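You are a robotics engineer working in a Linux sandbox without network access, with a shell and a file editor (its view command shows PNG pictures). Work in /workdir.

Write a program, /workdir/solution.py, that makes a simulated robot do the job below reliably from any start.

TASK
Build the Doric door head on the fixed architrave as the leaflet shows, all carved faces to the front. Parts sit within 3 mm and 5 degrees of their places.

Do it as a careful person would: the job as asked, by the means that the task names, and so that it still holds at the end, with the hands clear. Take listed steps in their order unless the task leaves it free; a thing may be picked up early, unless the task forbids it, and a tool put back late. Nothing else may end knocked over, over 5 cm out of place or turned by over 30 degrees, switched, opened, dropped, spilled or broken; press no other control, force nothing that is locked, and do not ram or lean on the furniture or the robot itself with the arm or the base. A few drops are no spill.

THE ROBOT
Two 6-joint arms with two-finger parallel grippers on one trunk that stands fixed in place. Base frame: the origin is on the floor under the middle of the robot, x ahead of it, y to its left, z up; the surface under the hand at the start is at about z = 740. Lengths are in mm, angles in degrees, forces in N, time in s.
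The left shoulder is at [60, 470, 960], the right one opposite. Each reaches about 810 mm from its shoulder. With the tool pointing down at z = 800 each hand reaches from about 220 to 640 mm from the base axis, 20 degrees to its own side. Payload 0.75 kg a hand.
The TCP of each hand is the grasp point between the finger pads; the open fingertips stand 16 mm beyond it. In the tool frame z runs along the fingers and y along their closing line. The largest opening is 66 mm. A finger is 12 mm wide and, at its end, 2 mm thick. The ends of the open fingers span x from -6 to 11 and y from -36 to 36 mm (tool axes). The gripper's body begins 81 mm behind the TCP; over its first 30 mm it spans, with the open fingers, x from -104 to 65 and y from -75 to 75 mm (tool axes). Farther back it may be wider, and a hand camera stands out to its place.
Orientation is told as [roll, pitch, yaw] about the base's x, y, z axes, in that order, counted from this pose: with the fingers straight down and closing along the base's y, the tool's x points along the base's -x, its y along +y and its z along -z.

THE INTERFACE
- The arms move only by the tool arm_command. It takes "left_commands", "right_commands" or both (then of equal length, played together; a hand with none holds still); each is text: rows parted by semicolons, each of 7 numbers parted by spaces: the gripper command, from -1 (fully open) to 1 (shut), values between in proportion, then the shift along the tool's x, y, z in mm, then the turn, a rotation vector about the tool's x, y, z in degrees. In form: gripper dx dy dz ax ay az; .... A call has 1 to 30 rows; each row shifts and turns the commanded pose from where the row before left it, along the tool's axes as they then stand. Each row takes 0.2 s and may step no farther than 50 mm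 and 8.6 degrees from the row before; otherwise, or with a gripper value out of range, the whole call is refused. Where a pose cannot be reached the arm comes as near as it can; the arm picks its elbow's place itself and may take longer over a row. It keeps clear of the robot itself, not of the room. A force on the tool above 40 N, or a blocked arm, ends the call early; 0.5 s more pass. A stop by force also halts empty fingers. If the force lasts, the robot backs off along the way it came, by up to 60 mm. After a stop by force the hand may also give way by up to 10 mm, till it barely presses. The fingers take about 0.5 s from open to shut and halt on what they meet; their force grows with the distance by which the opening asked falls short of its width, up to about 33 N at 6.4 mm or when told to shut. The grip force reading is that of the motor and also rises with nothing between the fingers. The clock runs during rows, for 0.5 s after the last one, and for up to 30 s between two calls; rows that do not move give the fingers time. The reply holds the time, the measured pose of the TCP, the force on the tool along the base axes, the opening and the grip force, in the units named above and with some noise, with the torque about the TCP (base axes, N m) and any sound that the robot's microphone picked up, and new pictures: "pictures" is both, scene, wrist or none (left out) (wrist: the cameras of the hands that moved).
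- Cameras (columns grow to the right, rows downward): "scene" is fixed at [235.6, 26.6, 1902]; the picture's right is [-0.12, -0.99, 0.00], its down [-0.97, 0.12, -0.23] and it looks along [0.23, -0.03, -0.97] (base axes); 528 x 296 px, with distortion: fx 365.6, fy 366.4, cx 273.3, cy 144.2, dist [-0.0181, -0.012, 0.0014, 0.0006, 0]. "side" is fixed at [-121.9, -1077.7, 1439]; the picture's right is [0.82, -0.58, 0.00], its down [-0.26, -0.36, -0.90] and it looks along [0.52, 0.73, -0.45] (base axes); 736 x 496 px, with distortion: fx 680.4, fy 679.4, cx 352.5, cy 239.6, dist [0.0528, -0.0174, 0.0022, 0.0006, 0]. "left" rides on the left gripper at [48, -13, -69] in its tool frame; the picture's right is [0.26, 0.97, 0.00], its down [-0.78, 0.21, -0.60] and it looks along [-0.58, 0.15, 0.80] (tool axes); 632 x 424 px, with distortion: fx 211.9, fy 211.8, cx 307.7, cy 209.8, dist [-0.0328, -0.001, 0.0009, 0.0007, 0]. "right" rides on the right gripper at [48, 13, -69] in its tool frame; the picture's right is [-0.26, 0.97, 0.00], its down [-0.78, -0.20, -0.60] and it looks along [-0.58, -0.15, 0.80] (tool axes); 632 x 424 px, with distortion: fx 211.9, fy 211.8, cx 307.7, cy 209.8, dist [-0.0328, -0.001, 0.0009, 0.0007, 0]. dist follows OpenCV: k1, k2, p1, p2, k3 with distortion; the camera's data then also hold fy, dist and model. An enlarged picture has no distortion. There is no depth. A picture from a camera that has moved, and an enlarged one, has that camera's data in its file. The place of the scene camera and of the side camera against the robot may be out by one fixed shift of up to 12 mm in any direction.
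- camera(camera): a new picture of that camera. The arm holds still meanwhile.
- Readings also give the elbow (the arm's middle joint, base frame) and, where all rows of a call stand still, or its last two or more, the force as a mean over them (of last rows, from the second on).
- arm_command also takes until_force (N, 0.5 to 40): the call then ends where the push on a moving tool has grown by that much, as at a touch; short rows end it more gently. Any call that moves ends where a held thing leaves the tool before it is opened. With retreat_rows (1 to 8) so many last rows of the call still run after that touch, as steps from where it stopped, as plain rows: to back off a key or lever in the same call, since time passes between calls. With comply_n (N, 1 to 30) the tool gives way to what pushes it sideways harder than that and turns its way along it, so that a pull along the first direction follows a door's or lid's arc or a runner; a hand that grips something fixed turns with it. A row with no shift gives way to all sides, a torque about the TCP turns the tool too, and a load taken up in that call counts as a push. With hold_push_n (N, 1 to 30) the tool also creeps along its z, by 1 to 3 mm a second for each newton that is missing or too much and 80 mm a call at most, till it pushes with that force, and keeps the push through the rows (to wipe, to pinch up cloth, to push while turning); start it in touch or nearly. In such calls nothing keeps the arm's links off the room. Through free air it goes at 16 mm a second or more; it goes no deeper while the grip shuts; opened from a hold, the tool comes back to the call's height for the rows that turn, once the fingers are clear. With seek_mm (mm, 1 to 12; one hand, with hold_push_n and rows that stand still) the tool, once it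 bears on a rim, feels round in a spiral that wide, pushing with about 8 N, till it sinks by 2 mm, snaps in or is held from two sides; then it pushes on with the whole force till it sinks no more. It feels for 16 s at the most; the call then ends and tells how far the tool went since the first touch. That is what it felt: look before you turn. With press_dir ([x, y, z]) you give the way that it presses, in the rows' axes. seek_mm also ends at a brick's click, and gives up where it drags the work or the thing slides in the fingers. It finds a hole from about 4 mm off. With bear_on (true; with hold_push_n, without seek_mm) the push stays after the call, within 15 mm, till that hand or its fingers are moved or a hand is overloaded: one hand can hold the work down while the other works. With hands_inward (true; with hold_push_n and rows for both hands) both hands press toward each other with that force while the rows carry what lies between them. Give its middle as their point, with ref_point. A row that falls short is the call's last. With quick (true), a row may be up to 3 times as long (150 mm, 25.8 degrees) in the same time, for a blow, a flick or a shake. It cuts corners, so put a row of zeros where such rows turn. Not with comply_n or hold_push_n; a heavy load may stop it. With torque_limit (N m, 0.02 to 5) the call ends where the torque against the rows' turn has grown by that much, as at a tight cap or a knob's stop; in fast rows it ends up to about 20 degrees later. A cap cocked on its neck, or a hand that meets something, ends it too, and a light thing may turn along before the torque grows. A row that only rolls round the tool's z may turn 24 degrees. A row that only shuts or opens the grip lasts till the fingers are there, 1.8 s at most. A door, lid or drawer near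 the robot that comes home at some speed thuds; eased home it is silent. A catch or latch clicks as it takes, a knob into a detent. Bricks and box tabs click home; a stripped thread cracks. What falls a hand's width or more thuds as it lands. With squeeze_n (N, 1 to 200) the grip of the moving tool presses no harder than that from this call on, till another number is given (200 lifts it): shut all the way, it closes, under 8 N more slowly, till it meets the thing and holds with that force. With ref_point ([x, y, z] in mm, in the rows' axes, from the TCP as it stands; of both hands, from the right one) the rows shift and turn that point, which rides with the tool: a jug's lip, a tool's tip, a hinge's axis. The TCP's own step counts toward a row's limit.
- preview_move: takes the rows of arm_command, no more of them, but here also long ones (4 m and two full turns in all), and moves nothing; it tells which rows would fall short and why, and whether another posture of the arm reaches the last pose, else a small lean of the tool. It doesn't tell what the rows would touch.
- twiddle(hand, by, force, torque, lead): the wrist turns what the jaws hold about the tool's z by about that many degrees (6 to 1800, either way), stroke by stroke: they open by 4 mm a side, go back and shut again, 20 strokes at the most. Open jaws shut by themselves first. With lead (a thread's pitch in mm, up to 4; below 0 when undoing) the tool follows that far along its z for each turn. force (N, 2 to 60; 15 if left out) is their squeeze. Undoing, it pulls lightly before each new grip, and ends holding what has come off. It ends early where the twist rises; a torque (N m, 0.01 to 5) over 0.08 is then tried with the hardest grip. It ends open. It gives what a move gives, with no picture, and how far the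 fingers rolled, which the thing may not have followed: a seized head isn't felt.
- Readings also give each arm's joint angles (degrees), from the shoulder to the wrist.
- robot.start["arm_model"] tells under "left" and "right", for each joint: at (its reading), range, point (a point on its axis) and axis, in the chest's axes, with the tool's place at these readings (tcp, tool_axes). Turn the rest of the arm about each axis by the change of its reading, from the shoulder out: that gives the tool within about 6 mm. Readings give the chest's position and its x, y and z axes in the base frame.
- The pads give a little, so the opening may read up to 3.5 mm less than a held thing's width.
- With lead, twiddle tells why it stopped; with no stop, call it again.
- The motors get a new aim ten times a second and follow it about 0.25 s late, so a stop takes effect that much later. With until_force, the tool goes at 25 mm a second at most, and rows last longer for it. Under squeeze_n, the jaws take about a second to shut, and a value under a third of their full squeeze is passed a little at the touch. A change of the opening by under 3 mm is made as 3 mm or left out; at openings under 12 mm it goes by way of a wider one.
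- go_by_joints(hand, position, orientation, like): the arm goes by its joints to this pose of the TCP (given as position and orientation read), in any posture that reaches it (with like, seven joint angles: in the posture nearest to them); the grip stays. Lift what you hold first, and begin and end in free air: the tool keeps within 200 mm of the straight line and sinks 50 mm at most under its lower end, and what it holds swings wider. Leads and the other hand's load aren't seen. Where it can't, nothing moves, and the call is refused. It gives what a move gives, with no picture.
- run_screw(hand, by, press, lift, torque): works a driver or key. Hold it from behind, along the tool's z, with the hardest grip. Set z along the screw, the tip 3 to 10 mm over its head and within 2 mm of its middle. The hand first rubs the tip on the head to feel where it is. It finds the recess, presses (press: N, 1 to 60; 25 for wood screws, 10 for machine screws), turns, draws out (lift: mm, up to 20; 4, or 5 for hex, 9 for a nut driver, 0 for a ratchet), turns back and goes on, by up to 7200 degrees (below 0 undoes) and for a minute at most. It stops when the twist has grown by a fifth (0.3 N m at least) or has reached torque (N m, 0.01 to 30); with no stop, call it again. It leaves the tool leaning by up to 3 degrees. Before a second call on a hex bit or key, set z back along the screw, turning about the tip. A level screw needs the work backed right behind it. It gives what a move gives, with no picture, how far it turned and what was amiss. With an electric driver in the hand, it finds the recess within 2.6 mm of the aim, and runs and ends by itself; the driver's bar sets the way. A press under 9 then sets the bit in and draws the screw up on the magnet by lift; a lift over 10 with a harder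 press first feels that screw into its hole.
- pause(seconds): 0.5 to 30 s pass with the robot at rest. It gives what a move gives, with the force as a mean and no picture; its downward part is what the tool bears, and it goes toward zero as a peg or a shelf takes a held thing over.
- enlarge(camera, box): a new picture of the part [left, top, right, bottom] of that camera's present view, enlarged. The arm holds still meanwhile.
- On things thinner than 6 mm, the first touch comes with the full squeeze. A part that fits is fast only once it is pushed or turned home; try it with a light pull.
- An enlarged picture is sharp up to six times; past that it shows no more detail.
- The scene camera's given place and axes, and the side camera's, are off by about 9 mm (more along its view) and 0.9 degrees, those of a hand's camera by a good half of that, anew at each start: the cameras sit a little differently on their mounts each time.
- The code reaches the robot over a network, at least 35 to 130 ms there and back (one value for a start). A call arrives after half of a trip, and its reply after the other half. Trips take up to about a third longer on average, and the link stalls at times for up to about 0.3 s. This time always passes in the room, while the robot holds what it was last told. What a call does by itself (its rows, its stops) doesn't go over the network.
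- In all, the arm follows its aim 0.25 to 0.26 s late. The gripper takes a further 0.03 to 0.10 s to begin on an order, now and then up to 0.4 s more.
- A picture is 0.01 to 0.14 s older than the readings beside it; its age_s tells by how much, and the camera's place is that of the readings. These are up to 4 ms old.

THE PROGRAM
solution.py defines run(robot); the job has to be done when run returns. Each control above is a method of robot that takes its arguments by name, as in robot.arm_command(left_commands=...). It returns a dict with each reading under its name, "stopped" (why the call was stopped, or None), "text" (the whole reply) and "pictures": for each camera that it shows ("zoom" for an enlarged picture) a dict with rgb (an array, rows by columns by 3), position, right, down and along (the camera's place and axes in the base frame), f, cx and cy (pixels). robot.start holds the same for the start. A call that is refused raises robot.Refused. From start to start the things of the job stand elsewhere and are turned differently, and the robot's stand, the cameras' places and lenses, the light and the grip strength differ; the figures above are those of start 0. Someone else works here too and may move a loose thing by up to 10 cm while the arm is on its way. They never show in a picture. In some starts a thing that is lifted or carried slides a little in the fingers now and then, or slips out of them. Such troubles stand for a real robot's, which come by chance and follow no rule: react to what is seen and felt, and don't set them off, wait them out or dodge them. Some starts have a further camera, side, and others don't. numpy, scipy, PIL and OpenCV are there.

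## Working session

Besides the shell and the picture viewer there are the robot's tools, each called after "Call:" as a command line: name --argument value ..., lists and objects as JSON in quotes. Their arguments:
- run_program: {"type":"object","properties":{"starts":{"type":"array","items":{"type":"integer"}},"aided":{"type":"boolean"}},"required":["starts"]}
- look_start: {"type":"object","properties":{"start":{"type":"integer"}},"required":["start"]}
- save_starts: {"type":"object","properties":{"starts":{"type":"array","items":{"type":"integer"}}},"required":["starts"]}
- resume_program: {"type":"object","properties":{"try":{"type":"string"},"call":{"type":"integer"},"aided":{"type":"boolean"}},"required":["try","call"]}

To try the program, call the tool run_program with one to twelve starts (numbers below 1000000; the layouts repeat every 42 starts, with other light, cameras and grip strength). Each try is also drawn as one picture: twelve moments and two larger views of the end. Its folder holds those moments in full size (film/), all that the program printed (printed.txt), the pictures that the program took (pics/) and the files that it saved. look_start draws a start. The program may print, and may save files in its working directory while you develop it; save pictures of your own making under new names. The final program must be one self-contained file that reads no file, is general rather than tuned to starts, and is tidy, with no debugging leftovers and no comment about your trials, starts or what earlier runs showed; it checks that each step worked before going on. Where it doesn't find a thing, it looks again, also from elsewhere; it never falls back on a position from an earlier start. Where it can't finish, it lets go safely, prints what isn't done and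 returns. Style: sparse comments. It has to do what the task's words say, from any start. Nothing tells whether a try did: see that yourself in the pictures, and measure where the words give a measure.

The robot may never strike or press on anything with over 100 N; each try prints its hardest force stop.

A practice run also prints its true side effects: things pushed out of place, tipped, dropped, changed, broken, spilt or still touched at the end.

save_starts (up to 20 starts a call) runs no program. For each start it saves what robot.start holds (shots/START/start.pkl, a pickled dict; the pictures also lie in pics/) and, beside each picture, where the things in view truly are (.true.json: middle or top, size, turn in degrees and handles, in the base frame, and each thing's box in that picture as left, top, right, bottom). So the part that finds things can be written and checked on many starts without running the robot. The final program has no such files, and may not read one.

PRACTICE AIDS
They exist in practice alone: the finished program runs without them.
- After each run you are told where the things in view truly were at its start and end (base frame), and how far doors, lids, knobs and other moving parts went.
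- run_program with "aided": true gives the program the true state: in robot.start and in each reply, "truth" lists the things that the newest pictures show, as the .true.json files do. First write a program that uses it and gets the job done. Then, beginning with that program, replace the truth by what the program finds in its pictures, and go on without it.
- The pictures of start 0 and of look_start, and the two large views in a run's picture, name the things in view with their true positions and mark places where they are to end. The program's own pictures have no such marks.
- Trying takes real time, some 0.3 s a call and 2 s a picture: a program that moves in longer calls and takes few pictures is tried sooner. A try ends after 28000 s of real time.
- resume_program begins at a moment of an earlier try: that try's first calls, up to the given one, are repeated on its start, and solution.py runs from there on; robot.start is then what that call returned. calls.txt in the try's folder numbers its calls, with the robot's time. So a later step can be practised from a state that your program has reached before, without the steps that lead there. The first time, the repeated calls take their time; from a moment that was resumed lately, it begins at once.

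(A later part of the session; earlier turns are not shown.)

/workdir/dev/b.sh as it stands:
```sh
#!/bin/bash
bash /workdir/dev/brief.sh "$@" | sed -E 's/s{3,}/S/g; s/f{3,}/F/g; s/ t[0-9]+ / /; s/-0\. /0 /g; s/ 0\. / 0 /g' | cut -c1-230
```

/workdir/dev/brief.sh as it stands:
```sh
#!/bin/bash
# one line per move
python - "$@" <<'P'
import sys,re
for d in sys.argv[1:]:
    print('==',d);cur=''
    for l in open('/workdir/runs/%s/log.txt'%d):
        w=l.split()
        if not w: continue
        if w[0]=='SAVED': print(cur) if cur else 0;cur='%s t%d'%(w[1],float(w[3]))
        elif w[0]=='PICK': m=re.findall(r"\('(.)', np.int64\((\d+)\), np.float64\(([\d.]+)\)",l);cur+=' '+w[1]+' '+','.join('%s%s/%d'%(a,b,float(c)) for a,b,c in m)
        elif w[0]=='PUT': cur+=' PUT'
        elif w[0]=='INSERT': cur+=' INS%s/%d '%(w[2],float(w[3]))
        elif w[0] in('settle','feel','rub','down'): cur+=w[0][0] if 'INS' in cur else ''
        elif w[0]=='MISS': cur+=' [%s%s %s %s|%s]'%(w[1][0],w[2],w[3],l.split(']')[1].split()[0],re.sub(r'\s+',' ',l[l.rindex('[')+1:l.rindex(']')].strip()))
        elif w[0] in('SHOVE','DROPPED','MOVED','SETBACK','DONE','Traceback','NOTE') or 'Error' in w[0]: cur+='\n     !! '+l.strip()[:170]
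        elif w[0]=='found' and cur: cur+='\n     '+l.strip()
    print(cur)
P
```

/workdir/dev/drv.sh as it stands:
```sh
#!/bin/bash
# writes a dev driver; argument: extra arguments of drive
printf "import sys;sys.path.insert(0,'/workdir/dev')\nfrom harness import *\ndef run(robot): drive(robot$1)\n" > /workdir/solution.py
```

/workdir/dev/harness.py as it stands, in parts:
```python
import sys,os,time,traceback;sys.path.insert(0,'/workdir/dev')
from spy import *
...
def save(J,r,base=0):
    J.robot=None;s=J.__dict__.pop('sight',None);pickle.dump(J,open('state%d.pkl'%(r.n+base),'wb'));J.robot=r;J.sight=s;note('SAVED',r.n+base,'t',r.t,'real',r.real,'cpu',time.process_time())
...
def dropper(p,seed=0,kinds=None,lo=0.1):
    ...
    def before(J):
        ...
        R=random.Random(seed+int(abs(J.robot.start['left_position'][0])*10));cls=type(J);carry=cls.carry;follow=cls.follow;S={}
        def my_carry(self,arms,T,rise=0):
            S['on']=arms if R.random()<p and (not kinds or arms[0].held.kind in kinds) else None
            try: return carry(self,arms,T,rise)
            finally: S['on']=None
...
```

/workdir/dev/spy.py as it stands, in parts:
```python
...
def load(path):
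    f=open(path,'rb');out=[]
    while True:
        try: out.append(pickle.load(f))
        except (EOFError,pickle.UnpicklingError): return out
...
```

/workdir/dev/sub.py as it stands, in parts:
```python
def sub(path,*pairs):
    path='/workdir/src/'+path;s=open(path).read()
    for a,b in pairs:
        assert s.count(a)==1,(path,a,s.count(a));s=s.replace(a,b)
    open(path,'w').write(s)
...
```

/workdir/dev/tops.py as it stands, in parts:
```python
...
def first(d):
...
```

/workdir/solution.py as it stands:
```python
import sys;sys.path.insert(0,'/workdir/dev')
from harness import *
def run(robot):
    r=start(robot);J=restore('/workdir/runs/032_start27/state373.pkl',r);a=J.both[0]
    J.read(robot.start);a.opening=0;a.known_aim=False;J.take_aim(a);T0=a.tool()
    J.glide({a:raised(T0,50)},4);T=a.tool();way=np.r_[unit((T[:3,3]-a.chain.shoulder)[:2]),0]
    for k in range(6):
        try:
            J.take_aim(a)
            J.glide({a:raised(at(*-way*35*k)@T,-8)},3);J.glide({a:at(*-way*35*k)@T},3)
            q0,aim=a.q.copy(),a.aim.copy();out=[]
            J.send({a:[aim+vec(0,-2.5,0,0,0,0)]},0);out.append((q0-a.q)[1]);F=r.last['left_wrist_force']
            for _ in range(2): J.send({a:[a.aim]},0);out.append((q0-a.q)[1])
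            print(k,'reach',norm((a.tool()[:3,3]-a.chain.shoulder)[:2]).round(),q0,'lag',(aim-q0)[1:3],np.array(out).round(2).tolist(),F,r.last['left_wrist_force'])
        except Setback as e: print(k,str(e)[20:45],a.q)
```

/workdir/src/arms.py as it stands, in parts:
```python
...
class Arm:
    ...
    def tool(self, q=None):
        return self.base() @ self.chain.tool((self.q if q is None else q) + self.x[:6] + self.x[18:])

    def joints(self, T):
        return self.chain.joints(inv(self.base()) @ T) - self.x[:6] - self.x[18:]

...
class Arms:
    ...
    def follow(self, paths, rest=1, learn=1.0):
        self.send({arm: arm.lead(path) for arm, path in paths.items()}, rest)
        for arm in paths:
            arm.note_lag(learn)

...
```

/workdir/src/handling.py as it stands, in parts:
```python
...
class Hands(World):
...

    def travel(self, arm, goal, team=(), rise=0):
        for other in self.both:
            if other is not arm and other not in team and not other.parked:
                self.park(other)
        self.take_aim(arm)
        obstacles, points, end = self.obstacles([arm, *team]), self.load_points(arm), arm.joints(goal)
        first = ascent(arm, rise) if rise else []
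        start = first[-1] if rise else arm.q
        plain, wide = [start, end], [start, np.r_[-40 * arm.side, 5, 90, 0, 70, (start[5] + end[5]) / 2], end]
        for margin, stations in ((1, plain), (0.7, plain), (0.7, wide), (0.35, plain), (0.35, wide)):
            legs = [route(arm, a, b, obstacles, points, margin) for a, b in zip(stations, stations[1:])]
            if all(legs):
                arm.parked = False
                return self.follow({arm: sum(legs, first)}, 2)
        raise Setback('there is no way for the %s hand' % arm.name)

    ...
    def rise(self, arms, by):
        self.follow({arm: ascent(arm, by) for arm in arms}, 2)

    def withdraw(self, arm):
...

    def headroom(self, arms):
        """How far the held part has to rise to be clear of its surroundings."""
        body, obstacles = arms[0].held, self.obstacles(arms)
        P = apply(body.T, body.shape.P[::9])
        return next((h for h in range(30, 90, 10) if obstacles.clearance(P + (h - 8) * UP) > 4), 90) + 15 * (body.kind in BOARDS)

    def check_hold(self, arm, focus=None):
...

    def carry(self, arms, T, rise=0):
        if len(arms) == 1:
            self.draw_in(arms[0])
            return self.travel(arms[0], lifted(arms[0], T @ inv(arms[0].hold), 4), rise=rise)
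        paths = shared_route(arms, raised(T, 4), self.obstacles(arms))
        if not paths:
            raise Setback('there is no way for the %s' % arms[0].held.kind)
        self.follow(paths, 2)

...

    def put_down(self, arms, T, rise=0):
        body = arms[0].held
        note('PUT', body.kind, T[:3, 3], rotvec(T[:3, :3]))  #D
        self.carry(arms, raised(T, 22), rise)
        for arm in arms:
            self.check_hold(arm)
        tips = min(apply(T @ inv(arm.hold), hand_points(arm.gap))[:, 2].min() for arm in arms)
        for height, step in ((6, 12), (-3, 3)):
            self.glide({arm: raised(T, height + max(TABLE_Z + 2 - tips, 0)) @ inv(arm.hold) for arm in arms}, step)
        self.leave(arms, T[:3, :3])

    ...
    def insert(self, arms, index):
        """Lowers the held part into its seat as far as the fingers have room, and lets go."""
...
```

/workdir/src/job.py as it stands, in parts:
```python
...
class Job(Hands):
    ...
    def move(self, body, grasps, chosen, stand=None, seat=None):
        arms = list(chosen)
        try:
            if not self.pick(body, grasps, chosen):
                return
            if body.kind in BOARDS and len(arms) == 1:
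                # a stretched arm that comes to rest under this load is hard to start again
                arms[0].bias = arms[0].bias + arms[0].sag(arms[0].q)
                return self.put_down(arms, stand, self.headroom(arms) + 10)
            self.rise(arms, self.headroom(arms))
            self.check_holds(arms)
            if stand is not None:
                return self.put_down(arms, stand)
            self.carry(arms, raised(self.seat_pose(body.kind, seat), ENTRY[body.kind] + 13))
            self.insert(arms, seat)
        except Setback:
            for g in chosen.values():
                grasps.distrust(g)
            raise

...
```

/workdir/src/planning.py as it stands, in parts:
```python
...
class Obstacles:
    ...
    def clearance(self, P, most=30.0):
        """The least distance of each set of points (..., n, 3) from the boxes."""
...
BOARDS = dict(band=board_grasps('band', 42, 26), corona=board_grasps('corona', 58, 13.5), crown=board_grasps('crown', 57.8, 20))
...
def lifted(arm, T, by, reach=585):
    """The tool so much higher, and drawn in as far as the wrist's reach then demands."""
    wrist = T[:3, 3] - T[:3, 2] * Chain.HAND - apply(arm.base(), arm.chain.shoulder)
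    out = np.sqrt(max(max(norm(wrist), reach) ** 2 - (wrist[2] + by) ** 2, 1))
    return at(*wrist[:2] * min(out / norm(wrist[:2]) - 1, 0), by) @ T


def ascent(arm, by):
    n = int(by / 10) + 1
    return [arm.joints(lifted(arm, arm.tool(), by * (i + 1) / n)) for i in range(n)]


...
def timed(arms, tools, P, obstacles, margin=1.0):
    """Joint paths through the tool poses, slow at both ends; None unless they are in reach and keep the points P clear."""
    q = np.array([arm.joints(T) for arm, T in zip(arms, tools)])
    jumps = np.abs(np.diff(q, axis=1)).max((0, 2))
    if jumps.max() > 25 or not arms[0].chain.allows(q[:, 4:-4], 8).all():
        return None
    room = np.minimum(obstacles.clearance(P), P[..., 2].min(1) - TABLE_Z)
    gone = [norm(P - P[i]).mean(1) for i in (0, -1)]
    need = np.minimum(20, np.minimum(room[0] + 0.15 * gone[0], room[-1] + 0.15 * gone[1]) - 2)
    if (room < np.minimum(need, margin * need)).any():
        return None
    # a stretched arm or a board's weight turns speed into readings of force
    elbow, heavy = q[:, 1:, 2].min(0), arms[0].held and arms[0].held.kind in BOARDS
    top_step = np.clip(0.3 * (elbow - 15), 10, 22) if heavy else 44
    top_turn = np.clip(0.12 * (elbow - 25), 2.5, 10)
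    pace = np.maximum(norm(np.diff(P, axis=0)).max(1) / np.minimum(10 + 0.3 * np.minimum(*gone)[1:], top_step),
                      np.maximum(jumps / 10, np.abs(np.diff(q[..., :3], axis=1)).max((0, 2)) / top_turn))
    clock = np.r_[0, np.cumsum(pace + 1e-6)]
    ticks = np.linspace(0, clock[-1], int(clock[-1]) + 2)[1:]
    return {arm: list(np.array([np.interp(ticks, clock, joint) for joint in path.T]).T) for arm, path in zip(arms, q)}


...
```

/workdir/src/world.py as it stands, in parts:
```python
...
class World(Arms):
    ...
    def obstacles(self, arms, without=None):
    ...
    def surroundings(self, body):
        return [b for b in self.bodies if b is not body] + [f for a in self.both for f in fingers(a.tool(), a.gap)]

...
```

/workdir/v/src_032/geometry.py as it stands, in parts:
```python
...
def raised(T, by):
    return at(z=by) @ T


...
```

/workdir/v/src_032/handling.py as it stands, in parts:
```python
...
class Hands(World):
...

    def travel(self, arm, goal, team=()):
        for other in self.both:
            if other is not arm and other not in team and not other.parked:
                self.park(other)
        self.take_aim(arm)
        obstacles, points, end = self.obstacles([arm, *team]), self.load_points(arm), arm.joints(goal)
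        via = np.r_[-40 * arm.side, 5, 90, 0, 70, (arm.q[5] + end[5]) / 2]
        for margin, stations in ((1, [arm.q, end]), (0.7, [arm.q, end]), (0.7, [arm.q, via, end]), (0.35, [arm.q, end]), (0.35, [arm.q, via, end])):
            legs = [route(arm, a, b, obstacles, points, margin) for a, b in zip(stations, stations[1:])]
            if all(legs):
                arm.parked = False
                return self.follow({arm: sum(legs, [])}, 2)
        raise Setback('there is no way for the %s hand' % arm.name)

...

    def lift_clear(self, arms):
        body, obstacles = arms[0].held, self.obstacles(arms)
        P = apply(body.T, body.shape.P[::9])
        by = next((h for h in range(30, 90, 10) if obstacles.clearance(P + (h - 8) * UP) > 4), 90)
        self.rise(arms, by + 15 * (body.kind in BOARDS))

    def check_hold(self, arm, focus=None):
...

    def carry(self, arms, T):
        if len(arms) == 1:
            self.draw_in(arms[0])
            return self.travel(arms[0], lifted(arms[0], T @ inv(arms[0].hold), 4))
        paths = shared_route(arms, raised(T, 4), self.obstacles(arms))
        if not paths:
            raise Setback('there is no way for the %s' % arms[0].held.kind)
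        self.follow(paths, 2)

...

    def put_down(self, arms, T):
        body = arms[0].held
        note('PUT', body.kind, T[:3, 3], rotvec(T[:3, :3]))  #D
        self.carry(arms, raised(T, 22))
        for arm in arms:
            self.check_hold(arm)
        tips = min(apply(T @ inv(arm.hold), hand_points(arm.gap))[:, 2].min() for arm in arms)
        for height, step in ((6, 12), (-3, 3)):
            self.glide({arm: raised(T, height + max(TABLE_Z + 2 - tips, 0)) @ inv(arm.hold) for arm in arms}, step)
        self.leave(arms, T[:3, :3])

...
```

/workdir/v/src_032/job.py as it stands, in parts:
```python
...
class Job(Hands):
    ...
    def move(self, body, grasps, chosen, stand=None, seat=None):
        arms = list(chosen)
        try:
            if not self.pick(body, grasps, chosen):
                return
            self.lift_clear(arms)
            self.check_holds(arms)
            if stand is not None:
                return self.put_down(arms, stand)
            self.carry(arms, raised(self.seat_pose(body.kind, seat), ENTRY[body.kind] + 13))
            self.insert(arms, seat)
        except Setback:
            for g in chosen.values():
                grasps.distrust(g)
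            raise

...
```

```bash
cd /workdir; python - <<'EOF'
import sys;sys.path.insert(0,'/workdir/dev')
from sub import *
sub('handling.py',
("""    def travel(self, arm, goal, team=(), rise=0):
""","""    def travel(self, arm, goal, team=()):
"""),
("""        first = ascent(arm, rise) if rise else []
        start = first[-1] if rise else arm.q
        plain, wide = [start, end], [start, np.r_[-40 * arm.side, 5, 90, 0, 70, (start[5] + end[5]) / 2], end]
""","""        plain, wide = [arm.q, end], [arm.q, np.r_[-40 * arm.side, 5, 90, 0, 70, (arm.q[5] + end[5]) / 2], end]
"""),
("sum(legs, first)","sum(legs, [])"),
("""        self.follow({arm: ascent(arm, by) for arm in arms}, 2)
""","""        n = int(by / min(10, *(stride(arm, arm.q[2]) for arm in arms))) + 1
        self.follow({arm: [arm.joints(lifted(arm, arm.tool(), by * (i + 1) / n)) for i in range(n)] for arm in arms}, 2)
"""),
("""    def headroom(self, arms):
        \"\"\"How far the held part has to rise to be clear of its surroundings.\"\"\"
""","""    def lift_clear(self, arms):
"""),
("""        return next((h for h in range(30, 90, 10) if obstacles.clearance(P + (h - 8) * UP) > 4), 90) + 15 * (body.kind in BOARDS)
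""","""        by = next((h for h in range(30, 90, 10) if obstacles.clearance(P + (h - 8) * UP) > 4), 90)
        self.rise(arms, by + 15 * (body.kind in BOARDS))
"""),
("def carry(self, arms, T, rise=0):","def carry(self, arms, T):"),(", 4), rise=rise)",", 4))"),
("def put_down(self, arms, T, rise=0):","def put_down(self, arms, T):"),("raised(T, 22), rise)","raised(T, 22))"))
sub('job.py',("""            if body.kind in BOARDS and len(arms) == 1:
                # a stretched arm that comes to rest under this load is hard to start again
                arms[0].bias = arms[0].bias + arms[0].sag(arms[0].q)
                return self.put_down(arms, stand, self.headroom(arms) + 10)
            self.rise(arms, self.headroom(arms))
""","""            self.lift_clear(arms)
"""),("""        self.rise(arms, self.headroom(arms))
""","""        self.lift_clear(arms)
"""))
sub('planning.py',("""def ascent(arm, by):
    n = int(by / 10) + 1
    return [arm.joints(lifted(arm, arm.tool(), by * (i + 1) / n)) for i in range(n)]
""","""def stride(arm, elbow):
    \"\"\"The longest step in mm; a stretched arm that carries a board turns speed into readings of force.\"\"\"
    return np.clip(0.4 * (elbow - 40), 3, 22) if arm.held and arm.held.kind in BOARDS else 44
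"""),
("""    # a stretched arm or a board's weight turns speed into readings of force
    elbow, heavy = q[:, 1:, 2].min(0), arms[0].held and arms[0].held.kind in BOARDS
    top_step = np.clip(0.3 * (elbow - 15), 10, 22) if heavy else 44
    top_turn = np.clip(0.12 * (elbow - 25), 2.5, 10)
""","""    elbow = q[:, 1:, 2].min(0)
    top_step, top_turn = stride(arms[0], elbow), np.clip(0.12 * (elbow - 25), 2.5, 10)
"""))
EOF
sed -i 's/def my_carry(self,arms,T,rise=0):/def my_carry(self,arms,T):/; s/try: return carry(self,arms,T,rise)/try: return carry(self,arms,T)/' dev/harness.py
bash dev/drv.sh ",'032_start27/state373.pkl',limit=3,until=lambda J:not J.undone()['band']"
```

```text
(no output)
```

Call:
resume_program --try "032_start27" --call 373

```text
start 27: the program ran to its end; ended at 706 s after 68 calls; force stops 0; side effects: none; picture: runs/044_start27/film.png
truly, at the start (base frame, mm): grooved triglyph middle [326.0, -206.0, 779.0], turned -56.0 degrees; grooved triglyph middle [357.0, -357.0, 779.0], turned -108.0 degrees; grooved triglyph middle [500.0, -311.0, 779.0], turned -128.0 degrees; grooved triglyph middle [510.0, -449.0, 779.0], turned -57.0 degrees; rosette panel middle [610.0, -327.0, 773.0], turned -91.0 degrees; rosette panel middle [621.0, -448.0, 773.0], turned -92.0 degrees; rosette panel middle [705.0, -401.0, 773.0], turned -103.0 degrees; slotted dentil band middle [718.0, 225.0, 762.0], turned -3.0 degrees; dovetailed dentil middle [366.0, 171.0, 751.0], turned -89.0 degrees; dovetailed dentil middle [385.0, 111.0, 751.0], turned -106.0 degrees; dovetailed dentil middle [383.0, 33.0, 751.0], turned -96.0 degrees; dovetailed dentil middle [402.0, -45.0, 751.0], turned -76.0 degrees; dovetailed dentil middle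 [490.0, -57.0, 751.0], turned -108.0 degrees; dovetailed dentil middle [507.0, -155.0, 751.0], turned -51.0 degrees; dovetailed dentil middle [404.0, -174.0, 751.0], turned -74.0 degrees; dovetailed dentil middle [451.0, -117.0, 751.0], turned -71.0 degrees
truly, at the end (base frame, mm): grooved triglyph middle [570.0, 151.0, 837.0], turned -90.0 degrees; grooved triglyph middle [570.0, 37.0, 837.0], turned -90.0 degrees; grooved triglyph middle [570.0, -77.0, 837.0], turned -90.0 degrees; grooved triglyph middle [570.0, -191.0, 837.0], turned -90.0 degrees; rosette panel middle [570.0, -134.0, 831.0], turned -90.0 degrees; rosette panel middle [570.0, -20.0, 831.0], turned -90.0 degrees; rosette panel middle [570.0, 95.0, 831.0], turned -90.0 degrees; slotted dentil band middle [569.0, -19.0, 886.0], turned -90.0 degrees; dovetailed dentil middle [366.0, 171.0, 751.0], turned -89.0 degrees; dovetailed dentil middle [385.0, 111.0, 751.0], turned -106.0 degrees; dovetailed dentil middle [383.0, 33.0, 751.0], turned -96.0 degrees; dovetailed dentil middle [402.0, -45.0, 751.0], turned -76.0 degrees; dovetailed dentil middle [490.0, -57.0, 751.0], turned -108.0 degrees; dovetailed dentil middle [388.0, -121.0, 751.0], turned -60.0 degrees; dovetailed dentil middle [404.0, -174.0, 751.0], turned -74.0 degrees; dovetailed dentil middle [451.0, -117.0, 751.0], turned -71.0 degrees
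```

```bash
cd /workdir; bash dev/drv.sh ",limit=8"; mkdir -p v/src_045; cp src/*.py src/header.txt v/src_045/
```

```text
(no output)
```

Call:
run_program --starts '[28,29,30,31,65,57]'

```text
start 28: the program ran to its end; ended at 1219 s after 743 calls; force stops 0; side effects: none; picture: runs/045_start28/film.png
truly, at the start (base frame, mm): grooved triglyph middle [349.0, -211.0, 779.0], turned -69.0 degrees; grooved triglyph middle [428.0, -358.0, 779.0], turned -85.0 degrees; grooved triglyph middle [451.0, -287.0, 779.0], turned -91.0 degrees; grooved triglyph middle [537.0, -439.0, 779.0], turned -86.0 degrees; rosette panel middle [616.0, -305.0, 773.0], turned -58.0 degrees; rosette panel middle [618.0, -477.0, 773.0], turned -91.0 degrees; rosette panel middle [705.0, -404.0, 773.0], turned -92.0 degrees; slotted dentil band middle [693.0, 248.0, 762.0], turned -4.0 degrees; dovetailed dentil middle [507.0, 124.0, 751.0], turned -95.0 degrees; dovetailed dentil middle [510.0, 23.0, 751.0], turned -72.0 degrees; dovetailed dentil middle [398.0, -14.0, 751.0], turned -104.0 degrees; dovetailed dentil middle [457.0, 73.0, 751.0], turned -53.0 degrees; dovetailed dentil middle [476.0, -35.0, 751.0], turned -103.0 degrees; dovetailed dentil middle [502.0, -128.0, 751.0], turned -100.0 degrees; dovetailed dentil middle [439.0, -128.0, 751.0], turned -105.0 degrees; dovetailed dentil middle [527.0, -275.0, 751.0], turned -107.0 degrees
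truly, at the end (base frame, mm): grooved triglyph middle [570.0, 151.0, 837.0], turned -90.0 degrees; grooved triglyph middle [570.0, 37.0, 837.0], turned -90.0 degrees; grooved triglyph middle [570.0, -191.0, 837.0], turned -90.0 degrees; grooved triglyph middle [570.0, -77.0, 837.0], turned -90.0 degrees; rosette panel middle [570.0, 94.0, 831.0], turned -90.0 degrees; rosette panel middle [571.0, -21.0, 831.0], turned -90.0 degrees; rosette panel middle [570.0, -134.0, 831.0], turned -90.0 degrees; slotted dentil band middle [569.0, -21.0, 886.0], turned -90.0 degrees; dovetailed dentil middle [543.0, 54.0, 888.0], turned -90.0 degrees; dovetailed dentil middle [543.0, -46.0, 888.0], turned -90.0 degrees; dovetailed dentil middle [543.0, 154.0, 888.0], turned -90.0 degrees; dovetailed dentil middle [543.0, 104.0, 888.0], turned -90.0 degrees; dovetailed dentil middle [543.0, 4.0, 888.0], turned -90.0 degrees; dovetailed dentil middle [543.0, -96.0, 888.0], turned -90.0 degrees; dovetailed dentil middle [543.0, -196.0, 888.0], turned -90.0 degrees; dovetailed dentil middle [543.0, -146.0, 888.0], turned -90.0 degrees
Setback: a part has been moved
The door head is built.

start 29: the program ran to its end; ended at 1175 s after 755 calls; force stops 0; side effects: none; picture: runs/045_start29/film.png
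truly, at the start (base frame, mm): grooved triglyph middle [430.0, -303.0, 779.0], turned -53.0 degrees; grooved triglyph middle [440.0, -422.0, 779.0], turned -64.0 degrees; grooved triglyph middle [590.0, -287.0, 779.0], turned -96.0 degrees; grooved triglyph middle [524.0, -399.0, 779.0], turned -84.0 degrees; rosette panel middle [669.0, -272.0, 773.0], turned -61.0 degrees; rosette panel middle [614.0, -414.0, 773.0], turned -73.0 degrees; rosette panel middle [708.0, -399.0, 773.0], turned -58.0 degrees; slotted dentil band middle [691.0, 227.0, 762.0], turned -2.0 degrees; dovetailed dentil middle [417.0, 197.0, 751.0], turned -124.0 degrees; dovetailed dentil middle [352.0, 42.0, 751.0], turned -92.0 degrees; dovetailed dentil middle [402.0, 1.0, 751.0], turned -80.0 degrees; dovetailed dentil middle [497.0, 75.0, 751.0], turned -113.0 degrees; dovetailed dentil middle [462.0, -16.0, 751.0], turned -75.0 degrees; dovetailed dentil middle [427.0, -93.0, 751.0], turned -62.0 degrees; dovetailed dentil middle [365.0, -88.0, 751.0], turned -89.0 degrees; dovetailed dentil middle [350.0, -137.0, 751.0], turned -125.0 degrees
truly, at the end (base frame, mm): grooved triglyph middle [570.0, 37.0, 837.0], turned -90.0 degrees; grooved triglyph middle [570.0, 151.0, 837.0], turned -90.0 degrees; grooved triglyph middle [570.0, -77.0, 837.0], turned -90.0 degrees; grooved triglyph middle [570.0, -191.0, 837.0], turned -90.0 degrees; rosette panel middle [570.0, -134.0, 831.0], turned -90.0 degrees; rosette panel middle [570.0, -20.0, 831.0], turned -90.0 degrees; rosette panel middle [570.0, 94.0, 831.0], turned -90.0 degrees; slotted dentil band middle [569.0, -20.0, 886.0], turned -90.0 degrees; dovetailed dentil middle [544.0, 155.0, 888.0], turned -90.0 degrees;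 dovetailed dentil middle [543.0, -45.0, 888.0], turned -90.0 degrees; dovetailed dentil middle [543.0, 105.0, 888.0], turned -90.0 degrees; dovetailed dentil middle [543.0, 55.0, 888.0], turned -90.0 degrees; dovetailed dentil middle [543.0, -95.0, 888.0], turned -90.0 degrees; dovetailed dentil middle [543.0, -195.0, 888.0], turned -90.0 degrees; dovetailed dentil middle [543.0, 5.0, 888.0], turned -90.0 degrees; dovetailed dentil middle [543.0, -145.0, 888.0], turned -90.0 degrees
The door head is built.

start 30: the program ran to its end; ended at 1168 s after 747 calls; force stops 0; side effects: none; picture: runs/045_start30/film.png
truly, at the start (base frame, mm): grooved triglyph middle [483.0, -299.0, 779.0], turned -85.0 degrees; grooved triglyph middle [439.0, -381.0, 779.0], turned -61.0 degrees; grooved triglyph middle [545.0, -320.0, 779.0], turned -93.0 degrees; grooved triglyph middle [550.0, -468.0, 779.0], turned -85.0 degrees; rosette panel middle [618.0, -329.0, 773.0], turned -59.0 degrees; rosette panel middle [637.0, -465.0, 773.0], turned -73.0 degrees; rosette panel middle [714.0, -403.0, 773.0], turned -85.0 degrees; slotted dentil band middle [696.0, 228.0, 762.0], turned -7.0 degrees; dovetailed dentil middle [437.0, 196.0, 751.0], turned -97.0 degrees; dovetailed dentil middle [503.0, 76.0, 751.0], turned -95.0 degrees; dovetailed dentil middle [449.0, 114.0, 751.0], turned -108.0 degrees; dovetailed dentil middle [513.0, -97.0, 751.0], turned -93.0 degrees; dovetailed dentil middle [499.0, -18.0, 751.0], turned -106.0 degrees; dovetailed dentil middle [433.0, -86.0, 751.0], turned -73.0 degrees; dovetailed dentil middle [431.0, -173.0, 751.0], turned -124.0 degrees; dovetailed dentil middle [489.0, -238.0, 751.0], turned -71.0 degrees
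truly, at the end (base frame, mm): grooved triglyph middle [570.0, 37.0, 837.0], turned -90.0 degrees; grooved triglyph middle [570.0, 151.0, 837.0], turned -90.0 degrees; grooved triglyph middle [570.0, -77.0, 837.0], turned -90.0 degrees; grooved triglyph middle [570.0, -191.0, 837.0], turned -90.0 degrees; rosette panel middle [570.0, -134.0, 831.0], turned -90.0 degrees; rosette panel middle [571.0, -20.0, 831.0], turned -90.0 degrees; rosette panel middle [570.0, 93.0, 831.0], turned -90.0 degrees; slotted dentil band middle [569.0, -21.0, 886.0], turned -90.0 degrees; dovetailed dentil middle [543.0, 154.0, 888.0], turned -90.0 degrees; dovetailed dentil middle [543.0, 4.0, 888.0], turned -90.0 degrees; dovetailed dentil middle [543.0, 104.0, 888.0], turned -90.0 degrees; dovetailed dentil middle [543.0, -46.0, 888.0], turned -90.0 degrees; dovetailed dentil middle [543.0, 54.0, 888.0], turned -90.0 degrees; dovetailed dentil middle [543.0, -96.0, 888.0], turned -90.0 degrees; dovetailed dentil middle [543.0, -196.0, 888.0], turned -90.0 degrees; dovetailed dentil middle [543.0, -146.0, 888.0], turned -90.0 degrees
The door head is built.

start 31: the program ran to its end; ended at 1175 s after 730 calls; force stops 0; side effects: none; picture: runs/045_start31/film.png
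truly, at the start (base frame, mm): grooved triglyph middle [361.0, -187.0, 779.0], turned -116.0 degrees; grooved triglyph middle [447.0, -414.0, 779.0], turned -90.0 degrees; grooved triglyph middle [515.0, -327.0, 779.0], turned -113.0 degrees; grooved triglyph middle [437.0, -304.0, 779.0], turned -90.0 degrees; rosette panel middle [646.0, -232.0, 773.0], turned -83.0 degrees; rosette panel middle [618.0, -393.0, 773.0], turned -103.0 degrees; rosette panel middle [681.0, -432.0, 773.0], turned -101.0 degrees; slotted dentil band middle [735.0, 260.0, 762.0], turned -7.0 degrees; dovetailed dentil middle [314.0, 78.0, 751.0], turned -102.0 degrees; dovetailed dentil middle [364.0, 69.0, 751.0], turned -71.0 degrees; dovetailed dentil middle [460.0, 132.0, 751.0], turned -109.0 degrees; dovetailed dentil middle [508.0, -22.0, 751.0], turned -64.0 degrees; dovetailed dentil middle [448.0, -43.0, 751.0], turned -113.0 degrees; dovetailed dentil middle [389.0, -8.0, 751.0], turned -50.0 degrees; dovetailed dentil middle [474.0, -177.0, 751.0], turned -72.0 degrees; dovetailed dentil middle [449.0, -232.0, 751.0], turned -99.0 degrees
truly, at the end (base frame, mm): grooved triglyph middle [570.0, -191.0, 837.0], turned -90.0 degrees; grooved triglyph middle [570.0, 151.0, 837.0], turned -90.0 degrees; grooved triglyph middle [570.0, -77.0, 837.0], turned -90.0 degrees; grooved triglyph middle [570.0, 37.0, 837.0], turned -90.0 degrees; rosette panel middle [570.0, 94.0, 831.0], turned -90.0 degrees; rosette panel middle [571.0, -134.0, 831.0], turned -90.0 degrees; rosette panel middle [571.0, -20.0, 831.0], turned -90.0 degrees; slotted dentil band middle [569.0, -21.0, 886.0], turned -90.0 degrees; dovetailed dentil middle [543.0, 54.0, 888.0], turned -90.0 degrees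; dovetailed dentil middle [543.0, 154.0, 888.0], turned -90.0 degrees; dovetailed dentil middle [543.0, 104.0, 888.0], turned -90.0 degrees; dovetailed dentil middle [543.0, -46.0, 888.0], turned -90.0 degrees; dovetailed dentil middle [543.0, 4.0, 888.0], turned -90.0 degrees; dovetailed dentil middle [543.0, -196.0, 888.0], turned -90.0 degrees; dovetailed dentil middle [543.0, -96.0, 888.0], turned -90.0 degrees; dovetailed dentil middle [543.0, -146.0, 888.0], turned -90.0 degrees
The door head is built.

start 65: the program ran to its end; ended at 1274 s after 773 calls; force stops 0; side effects: none; picture: runs/045_start65/film.png
truly, at the start (base frame, mm): grooved triglyph middle [379.0, -302.0, 779.0], turned -100.0 degrees; grooved triglyph middle [441.0, -434.0, 779.0], turned -94.0 degrees; grooved triglyph middle [532.0, -285.0, 779.0], turned -69.0 degrees; grooved triglyph middle [561.0, -455.0, 779.0], turned -91.0 degrees; rosette panel middle [632.0, -272.0, 773.0], turned -109.0 degrees; rosette panel middle [626.0, -415.0, 773.0], turned -111.0 degrees; rosette panel middle [702.0, -372.0, 773.0], turned -82.0 degrees; slotted dentil band middle [693.0, 228.0, 762.0], turned -8.0 degrees; dovetailed dentil middle [353.0, 88.0, 751.0], turned -89.0 degrees; dovetailed dentil middle [394.0, 25.0, 751.0], turned -89.0 degrees; dovetailed dentil middle [497.0, 110.0, 751.0], turned -107.0 degrees; dovetailed dentil middle [493.0, 0.0, 751.0], turned -102.0 degrees; dovetailed dentil middle [401.0, -23.0, 751.0], turned -74.0 degrees; dovetailed dentil middle [496.0, -82.0, 751.0], turned -65.0 degrees; dovetailed dentil middle [352.0, -91.0, 751.0], turned -99.0 degrees; dovetailed dentil middle [462.0, -171.0, 751.0], turned -104.0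 degrees
truly, at the end (base frame, mm): grooved triglyph middle [570.0, -77.0, 837.0], turned -90.0 degrees; grooved triglyph middle [570.0, 37.0, 837.0], turned -90.0 degrees; grooved triglyph middle [570.0, 151.0, 837.0], turned -90.0 degrees; grooved triglyph middle [570.0, -191.0, 837.0], turned -90.0 degrees; rosette panel middle [570.0, -134.0, 831.0], turned -90.0 degrees; rosette panel middle [570.0, -20.0, 831.0], turned -90.0 degrees; rosette panel middle [570.0, 94.0, 831.0], turned -90.0 degrees; slotted dentil band middle [569.0, -19.0, 886.0], turned -90.0 degrees; dovetailed dentil middle [543.0, 156.0, 888.0], turned -90.0 degrees; dovetailed dentil middle [544.0, -144.0, 888.0], turned -90.0 degrees; dovetailed dentil middle [543.0, 56.0, 888.0], turned -90.0 degrees; dovetailed dentil middle [543.0, 6.0, 888.0], turned -89.0 degrees; dovetailed dentil middle [543.0, 106.0, 888.0], turned -90.0 degrees; dovetailed dentil middle [543.0, -44.0, 888.0], turned -90.0 degrees; dovetailed dentil middle [544.0, -194.0, 888.0], turned -90.0 degrees; dovetailed dentil middle [543.0, -94.0, 888.0], turned -90.0 degrees
Setback: the dentil does not sit well in the hand
The door head is built.

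start 57: the program ran to its end; ended at 1029 s after 674 calls; force stops 0; side effects: none; picture: runs/045_start57/film.png
truly, at the start (base frame, mm): grooved triglyph middle [368.0, -327.0, 779.0], turned -94.0 degrees; grooved triglyph middle [371.0, -457.0, 779.0], turned -91.0 degrees; grooved triglyph middle [453.0, -426.0, 779.0], turned -112.0 degrees; grooved triglyph middle [552.0, -458.0, 779.0], turned -95.0 degrees; rosette panel middle [673.0, -357.0, 773.0], turned -68.0 degrees; rosette panel middle [620.0, -461.0, 773.0], turned -77.0 degrees; rosette panel middle [700.0, -516.0, 773.0], turned -96.0 degrees; slotted dentil band middle [646.0, 154.0, 762.0], turned 2.0 degrees; dovetailed dentil middle [371.0, -25.0, 751.0], turned -119.0 degrees; dovetailed dentil middle [489.0, 69.0, 751.0], turned -65.0 degrees; dovetailed dentil middle [477.0, 17.0, 751.0], turned -60.0 degrees; dovetailed dentil middle [447.0, -48.0, 751.0], turned -43.0 degrees; dovetailed dentil middle [513.0, -198.0, 751.0], turned -76.0 degrees; dovetailed dentil middle [394.0, -100.0, 751.0], turned -89.0 degrees; dovetailed dentil middle [431.0, -205.0, 751.0], turned -78.0 degrees; dovetailed dentil middle [464.0, -355.0, 751.0], turned -83.0 degrees
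truly, at the end (base frame, mm): grooved triglyph middle [570.0, -177.0, 837.0], turned -90.0 degrees; grooved triglyph middle [570.0, 51.0, 837.0], turned -90.0 degrees; grooved triglyph middle [570.0, -291.0, 837.0], turned -90.0 degrees; grooved triglyph middle [570.0, -63.0, 837.0], turned -90.0 degrees; rosette panel middle [570.0, -234.0, 831.0], turned -90.0 degrees; rosette panel middle [570.0, -120.0, 831.0], turned -90.0 degrees; rosette panel middle [570.0, -6.0, 831.0], turned -90.0 degrees; slotted dentil band middle [569.0, -121.0, 886.0], turned -90.0 degrees; dovetailed dentil middle [543.0, 54.0, 888.0], turned -90.0 degrees; dovetailed dentil middle [543.0, 4.0, 888.0], turned -90.0 degrees; dovetailed dentil middle [543.0, -96.0, 888.0], turned -90.0 degrees; dovetailed dentil middle [543.0, -146.0, 888.0], turned -90.0 degrees; dovetailed dentil middle [542.0, -46.0, 888.0], turned -90.0 degrees; dovetailed dentil middle [543.0, -246.0, 888.0], turned -90.0 degrees; dovetailed dentil middle [543.0, -296.0, 888.0], turned -90.0 degrees; dovetailed dentil middle [543.0, -196.0, 888.0], turned -90.0 degrees
The door head is built.
```

```bash
cd /workdir; ls runs/045_start28/film; python - <<'EOF'
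from PIL import Image
im=Image.open('/workdir/runs/045_start28/film.png');print(im.size)
EOF
bash dev/b.sh 045_start65 | cut -c1-200 | sed -n 14,40p
```

```text
00_0s.png
01_63s.png
02_132s.png
03_201s.png
04_287s.png
05_412s.png
06_575s.png
07_678s.png
08_793s.png
09_914s.png
10_1070s.png
11_1219s.png
(1280, 1000)
330 band l16/42,r185/42 INS0/0 SFd [b0 0.54 0.54|-0.2 0.2 -0.1 -0.1 -0.1 -0.1] [b0 0.59 0.6|0.2 0.7 -0.5 0.1 0.2 0.1]
377 dentil l33/28 INS0/0 SFd [d0 0.34 0.41|0.4 0.6 -1.3 -0.6 0.4 -0.]
406 dentil r33/28 INS6/0 SFd [d6 0.44 0.49|-0.9 -0.8 -0.4 -0.3 1.9 -0.1]
434 dentil r33/28 INS7/0 SFd [d7 0.41 0.45|-0.1 -0.1 -1.2 0.1 0.5 -0.5]
458 dentil r37/28 INS5/0 SFd [d5 0.4 0.49|-0.2 -0.8 -1.2 -0.3 2.5 0.]
485 dentil l37/28 INS1/0 SFd [d1 0.32 0.35|-0.9 -0.1 1.8 0.8 -1. 0.6]
511 dentil l45/28 INS3/0 Sffdd [d3 0.38 0.39|0.4 0 0.1 0.2 -0.7 0.7]
537 dentil l41/28
     !! SETBACK 544 the dentil does not sit well in the hand PUT
567 dentil l35/28 INS2/0 Sffdd [d2 0.27 0.31|-2. 0.1 2.6 0.1 -0.7 0.4] [d2 0.31 0.31|-1. 0 0.6 -1.3 -1.1 0.8]
593 dentil r47/28 INS4/0 SFd [d4 0.37 0.41|0.7 0.3 -0.1 -0.3 -0.2 -1.3]
620 [d3 0.33 0.34|0.4 0.6 -0.2 0.5 -0.2 0.7] [d2 0.34 0.37|1.1 -0.1 -0.1 -0.2 0.1 -0.9] [d0 0.29 0.31|0.9 0.6 -0.5 0.1 -0.5 -0.1] [d1 0.33 0.34|1. 0.6 -0.2 -0.1 -0.9 -0.1] [d4 0.4 0.4|0.5 0.6 0.2 0.6 
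628 corona l170/58 PUT
649 corona l16/58,r183/58 INS0/0 SFrd [c0 0.42 0.47|0.2 1.3 1. 0 -0.2 0.] [c0 0.6 0.6|1.2 0 0 0.1 -0.1 0.2]
693 crown l172/57 PUT
714 crown l16/57,r183/57 INS0/0 SFd [c0 0.3 0.35|0.8 1.8 1.9 0.2 -0.1 0.] [c0 0.52 0.59|2.1 0.4 -1. 0.3 0.2 0.1] [c0 0.54 0.48|-2.8 -0.8 0.1 0.1 -0.8 0.3] [c0 0.43 0.43|-1.7 1.6 -0.2 0 -0.3 0.1]
     !! DONE {'triglyph': 0, 'panel': 0, 'band': 0, 'dentil': 0, 'corona': 0, 'crown': 0}
773 t1274
```

```bash
cd /workdir; cat > dev/ends.py <<'EOF'
import sys,glob
from PIL import Image,ImageDraw
runs=sorted(sum([glob.glob('/workdir/runs/'+p) for p in sys.argv[1:]],[]))
W=Image.new('RGB',(1280,250*((len(runs)+1)//2)))
for i,r in enumerate(runs):
    im=Image.open(r+'/film.png');w,h=im.size
    t=im.crop((0,h-460,w,h)).resize((640,230));W.paste(t,(640*(i%2),250*(i//2)+18));ImageDraw.Draw(W).text((640*(i%2)+4,250*(i//2)+3),r.split('/')[-1])
W.save('/workdir/v/ends.png')
EOF
python dev/ends.py '045_*'
```

```text
(no output)
```

View /workdir/runs/045_start65/film.png

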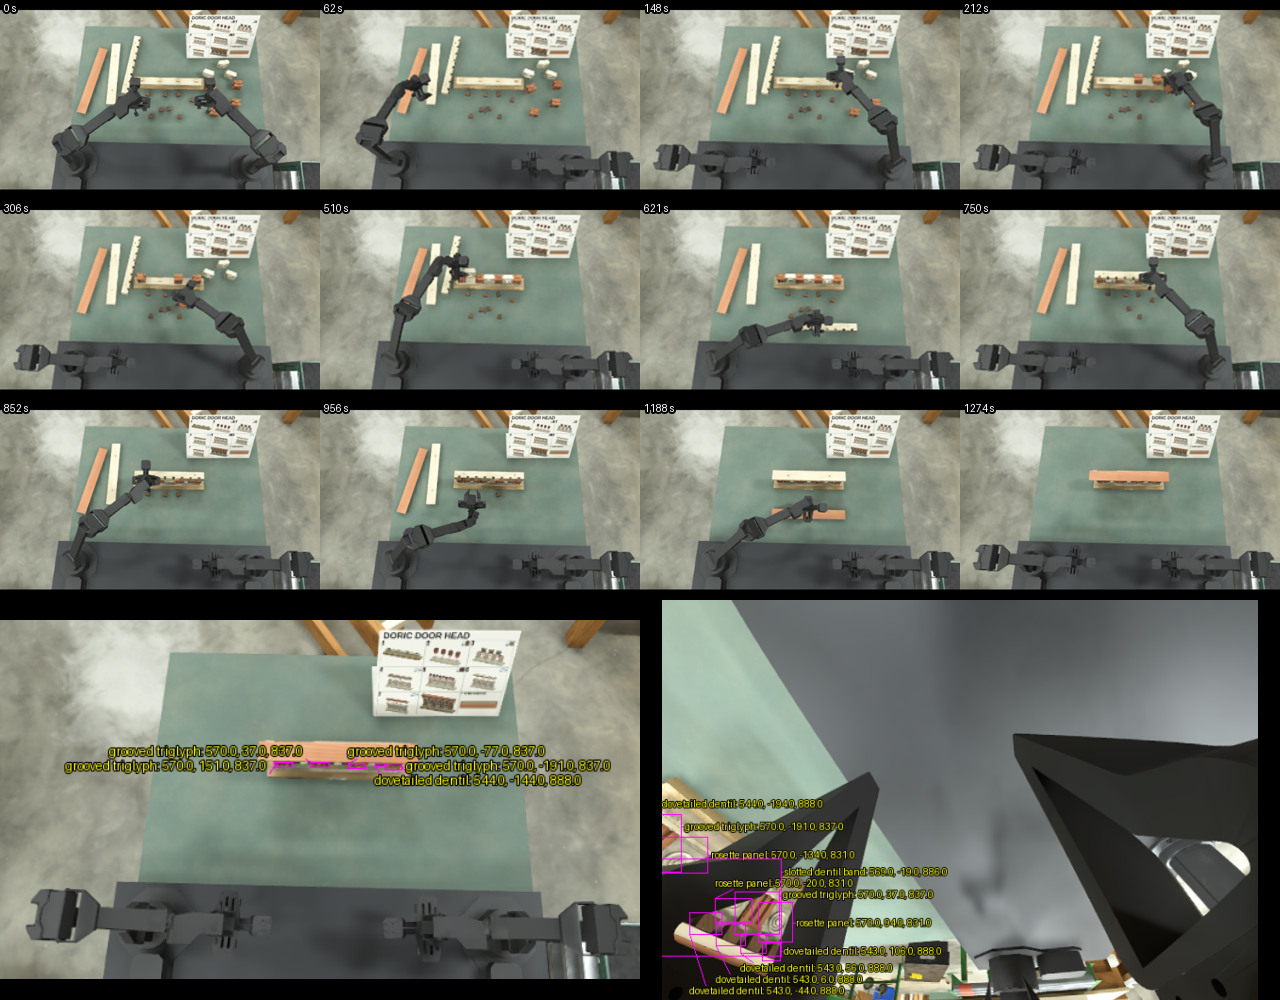

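```bash
cd /workdir; cat > dev/endtruth.py <<'EOF'
def run(robot):
    def show(tag,r):
        print(tag,[(t.get('name'),t.get('middle'),t.get('turn')) if isinstance(t,dict) else t for t in (r.get('truth') or []) if 'dentil' not in str(t)[:60] and 'trig' not in str(t)[:60] and 'panel' not in str(t)[:60]])
    show('start',robot.start)
    r=robot.camera(camera='scene');show('scene',r)
    for box in ([200,95,240,117],[320,95,360,117],[260,90,300,112]):
        show(str(box),robot.enlarge(camera='scene',box=box))
EOF
cp dev/endtruth.py solution.py; tail -2 runs/045_start65/calls.txt
```

```text
772 1268.0 s arm_command
773 1274.3 s arm_command
```

Call:
resume_program --try "045_start65" --call 773 --aided true

```text
start 65: the program ran to its end; ended at 1275 s after 4 calls; force stops 0; side effects: none; picture: runs/046_start65/film.png
truly, at the start (base frame, mm): grooved triglyph middle [379.0, -302.0, 779.0], turned -100.0 degrees; grooved triglyph middle [441.0, -434.0, 779.0], turned -94.0 degrees; grooved triglyph middle [532.0, -285.0, 779.0], turned -69.0 degrees; grooved triglyph middle [561.0, -455.0, 779.0], turned -91.0 degrees; rosette panel middle [632.0, -272.0, 773.0], turned -109.0 degrees; rosette panel middle [626.0, -415.0, 773.0], turned -111.0 degrees; rosette panel middle [702.0, -372.0, 773.0], turned -82.0 degrees; slotted dentil band middle [693.0, 228.0, 762.0], turned -8.0 degrees; dovetailed dentil middle [353.0, 88.0, 751.0], turned -89.0 degrees; dovetailed dentil middle [394.0, 25.0, 751.0], turned -89.0 degrees; dovetailed dentil middle [497.0, 110.0, 751.0], turned -107.0 degrees; dovetailed dentil middle [493.0, 0.0, 751.0], turned -102.0 degrees; dovetailed dentil middle [401.0, -23.0, 751.0], turned -74.0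 degrees; dovetailed dentil middle [496.0, -82.0, 751.0], turned -65.0 degrees; dovetailed dentil middle [352.0, -91.0, 751.0], turned -99.0 degrees; dovetailed dentil middle [462.0, -171.0, 751.0], turned -104.0 degrees
truly, at the end (base frame, mm): grooved triglyph middle [570.0, -77.0, 837.0], turned -90.0 degrees; grooved triglyph middle [570.0, 37.0, 837.0], turned -90.0 degrees; grooved triglyph middle [570.0, 151.0, 837.0], turned -90.0 degrees; grooved triglyph middle [570.0, -191.0, 837.0], turned -90.0 degrees; rosette panel middle [570.0, -134.0, 831.0], turned -90.0 degrees; rosette panel middle [570.0, -20.0, 831.0], turned -90.0 degrees; rosette panel middle [570.0, 94.0, 831.0], turned -90.0 degrees; slotted dentil band middle [569.0, -19.0, 886.0], turned -90.0 degrees; dovetailed dentil middle [543.0, 156.0, 888.0], turned -90.0 degrees; dovetailed dentil middle [544.0, -144.0, 888.0], turned -90.0 degrees; dovetailed dentil middle [543.0, 56.0, 888.0], turned -90.0 degrees; dovetailed dentil middle [543.0, 6.0, 888.0], turned -89.0 degrees; dovetailed dentil middle [543.0, 106.0, 888.0], turned -90.0 degrees; dovetailed dentil middle [543.0, -44.0, 888.0], turned -90.0 degrees; dovetailed dentil middle [544.0, -194.0, 888.0], turned -90.0 degrees; dovetailed dentil middle [543.0, -94.0, 888.0], turned -90.0 degrees
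start []
scene []
[200, 95, 240, 117] []
[320, 95, 360, 117] []
[260, 90, 300, 112] []
```

```bash
cd /workdir; cat > solution.py <<'EOF'
def run(robot):
    print(str(robot.start.get('truth'))[:700])
    r=robot.camera(camera='scene');print(str(r.get('truth'))[:300], len(r.get('truth') or []))
    for box in ([200,95,240,117],[320,95,360,117],[260,90,300,112]):
        r=robot.enlarge(camera='scene',box=box);t=r.get('truth');print(box,[x['name'] for x in t] if isinstance(t,list) else str(t)[:600])
EOF
ls shots/0/pics; python -c "
import json;d=json.load(open('/workdir/shots/0/pics/000_scene.true.json'));print(type(d),len(d));print(str(d)[:600]);print([x.get('name') for x in (d if isinstance(d,list) else d.get('things'))])
d=json.load(open('/workdir/shots/0/pics/000_left.true.json'));print([x.get('name') for x in (d if isinstance(d,list) else d.get('things'))])"
```

```text
000_left.json
000_left.png
000_left.true.json
000_right.json
000_right.png
000_right.true.json
000_scene.json
000_scene.png
000_scene.true.json
000_side.json
000_side.png
000_side.true.json
<class 'dict'> 2
{'time_s': 0.0, 'things': [{'name': 'grooved triglyph', 'centre': [380.0, -336.0, 779.0], 'size': [52.0, 40.0, 78.0], 'yaw': -71.0, 'tilt': 0, 'foot_top_z': [740.0, 818.0], 'box': [372, 157, 395, 173]}, {'name': 'grooved triglyph', 'centre': [420.0, -445.0, 779.0], 'size': [52.0, 40.0, 78.0], 'yaw': -90.0, 'tilt': 0, 'foot_top_z': [740.0, 818.0], 'box': [400, 143, 426, 161]}, {'name': 'grooved triglyph', 'centre': [492.0, -330.0, 779.0], 'size': [52.0, 40.0, 78.0], 'yaw': -100.0, 'tilt': 0, 'foot_top_z': [740.0, 818.0], 'box': [362, 125, 384, 143]}, {'name': 'grooved triglyph', 'centre': [573.
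['grooved triglyph', 'grooved triglyph', 'grooved triglyph', 'grooved triglyph', 'rosette panel', 'rosette panel', 'rosette panel', 'slotted dentil band', 'dovetailed dentil', 'dovetailed dentil', 'dovetailed dentil', 'dovetailed dentil', 'dovetailed dentil', 'dovetailed dentil', 'dovetailed dentil', 'dovetailed dentil']
['grooved triglyph', 'grooved triglyph', 'grooved triglyph', 'grooved triglyph', 'rosette panel', 'rosette panel', 'rosette panel', 'slotted dentil band', 'dovetailed dentil', 'dovetailed dentil', 'dovetailed dentil', 'dovetailed dentil', 'dovetailed dentil', 'dovetailed dentil', 'dovetailed dentil', 'dovetailed dentil']
```

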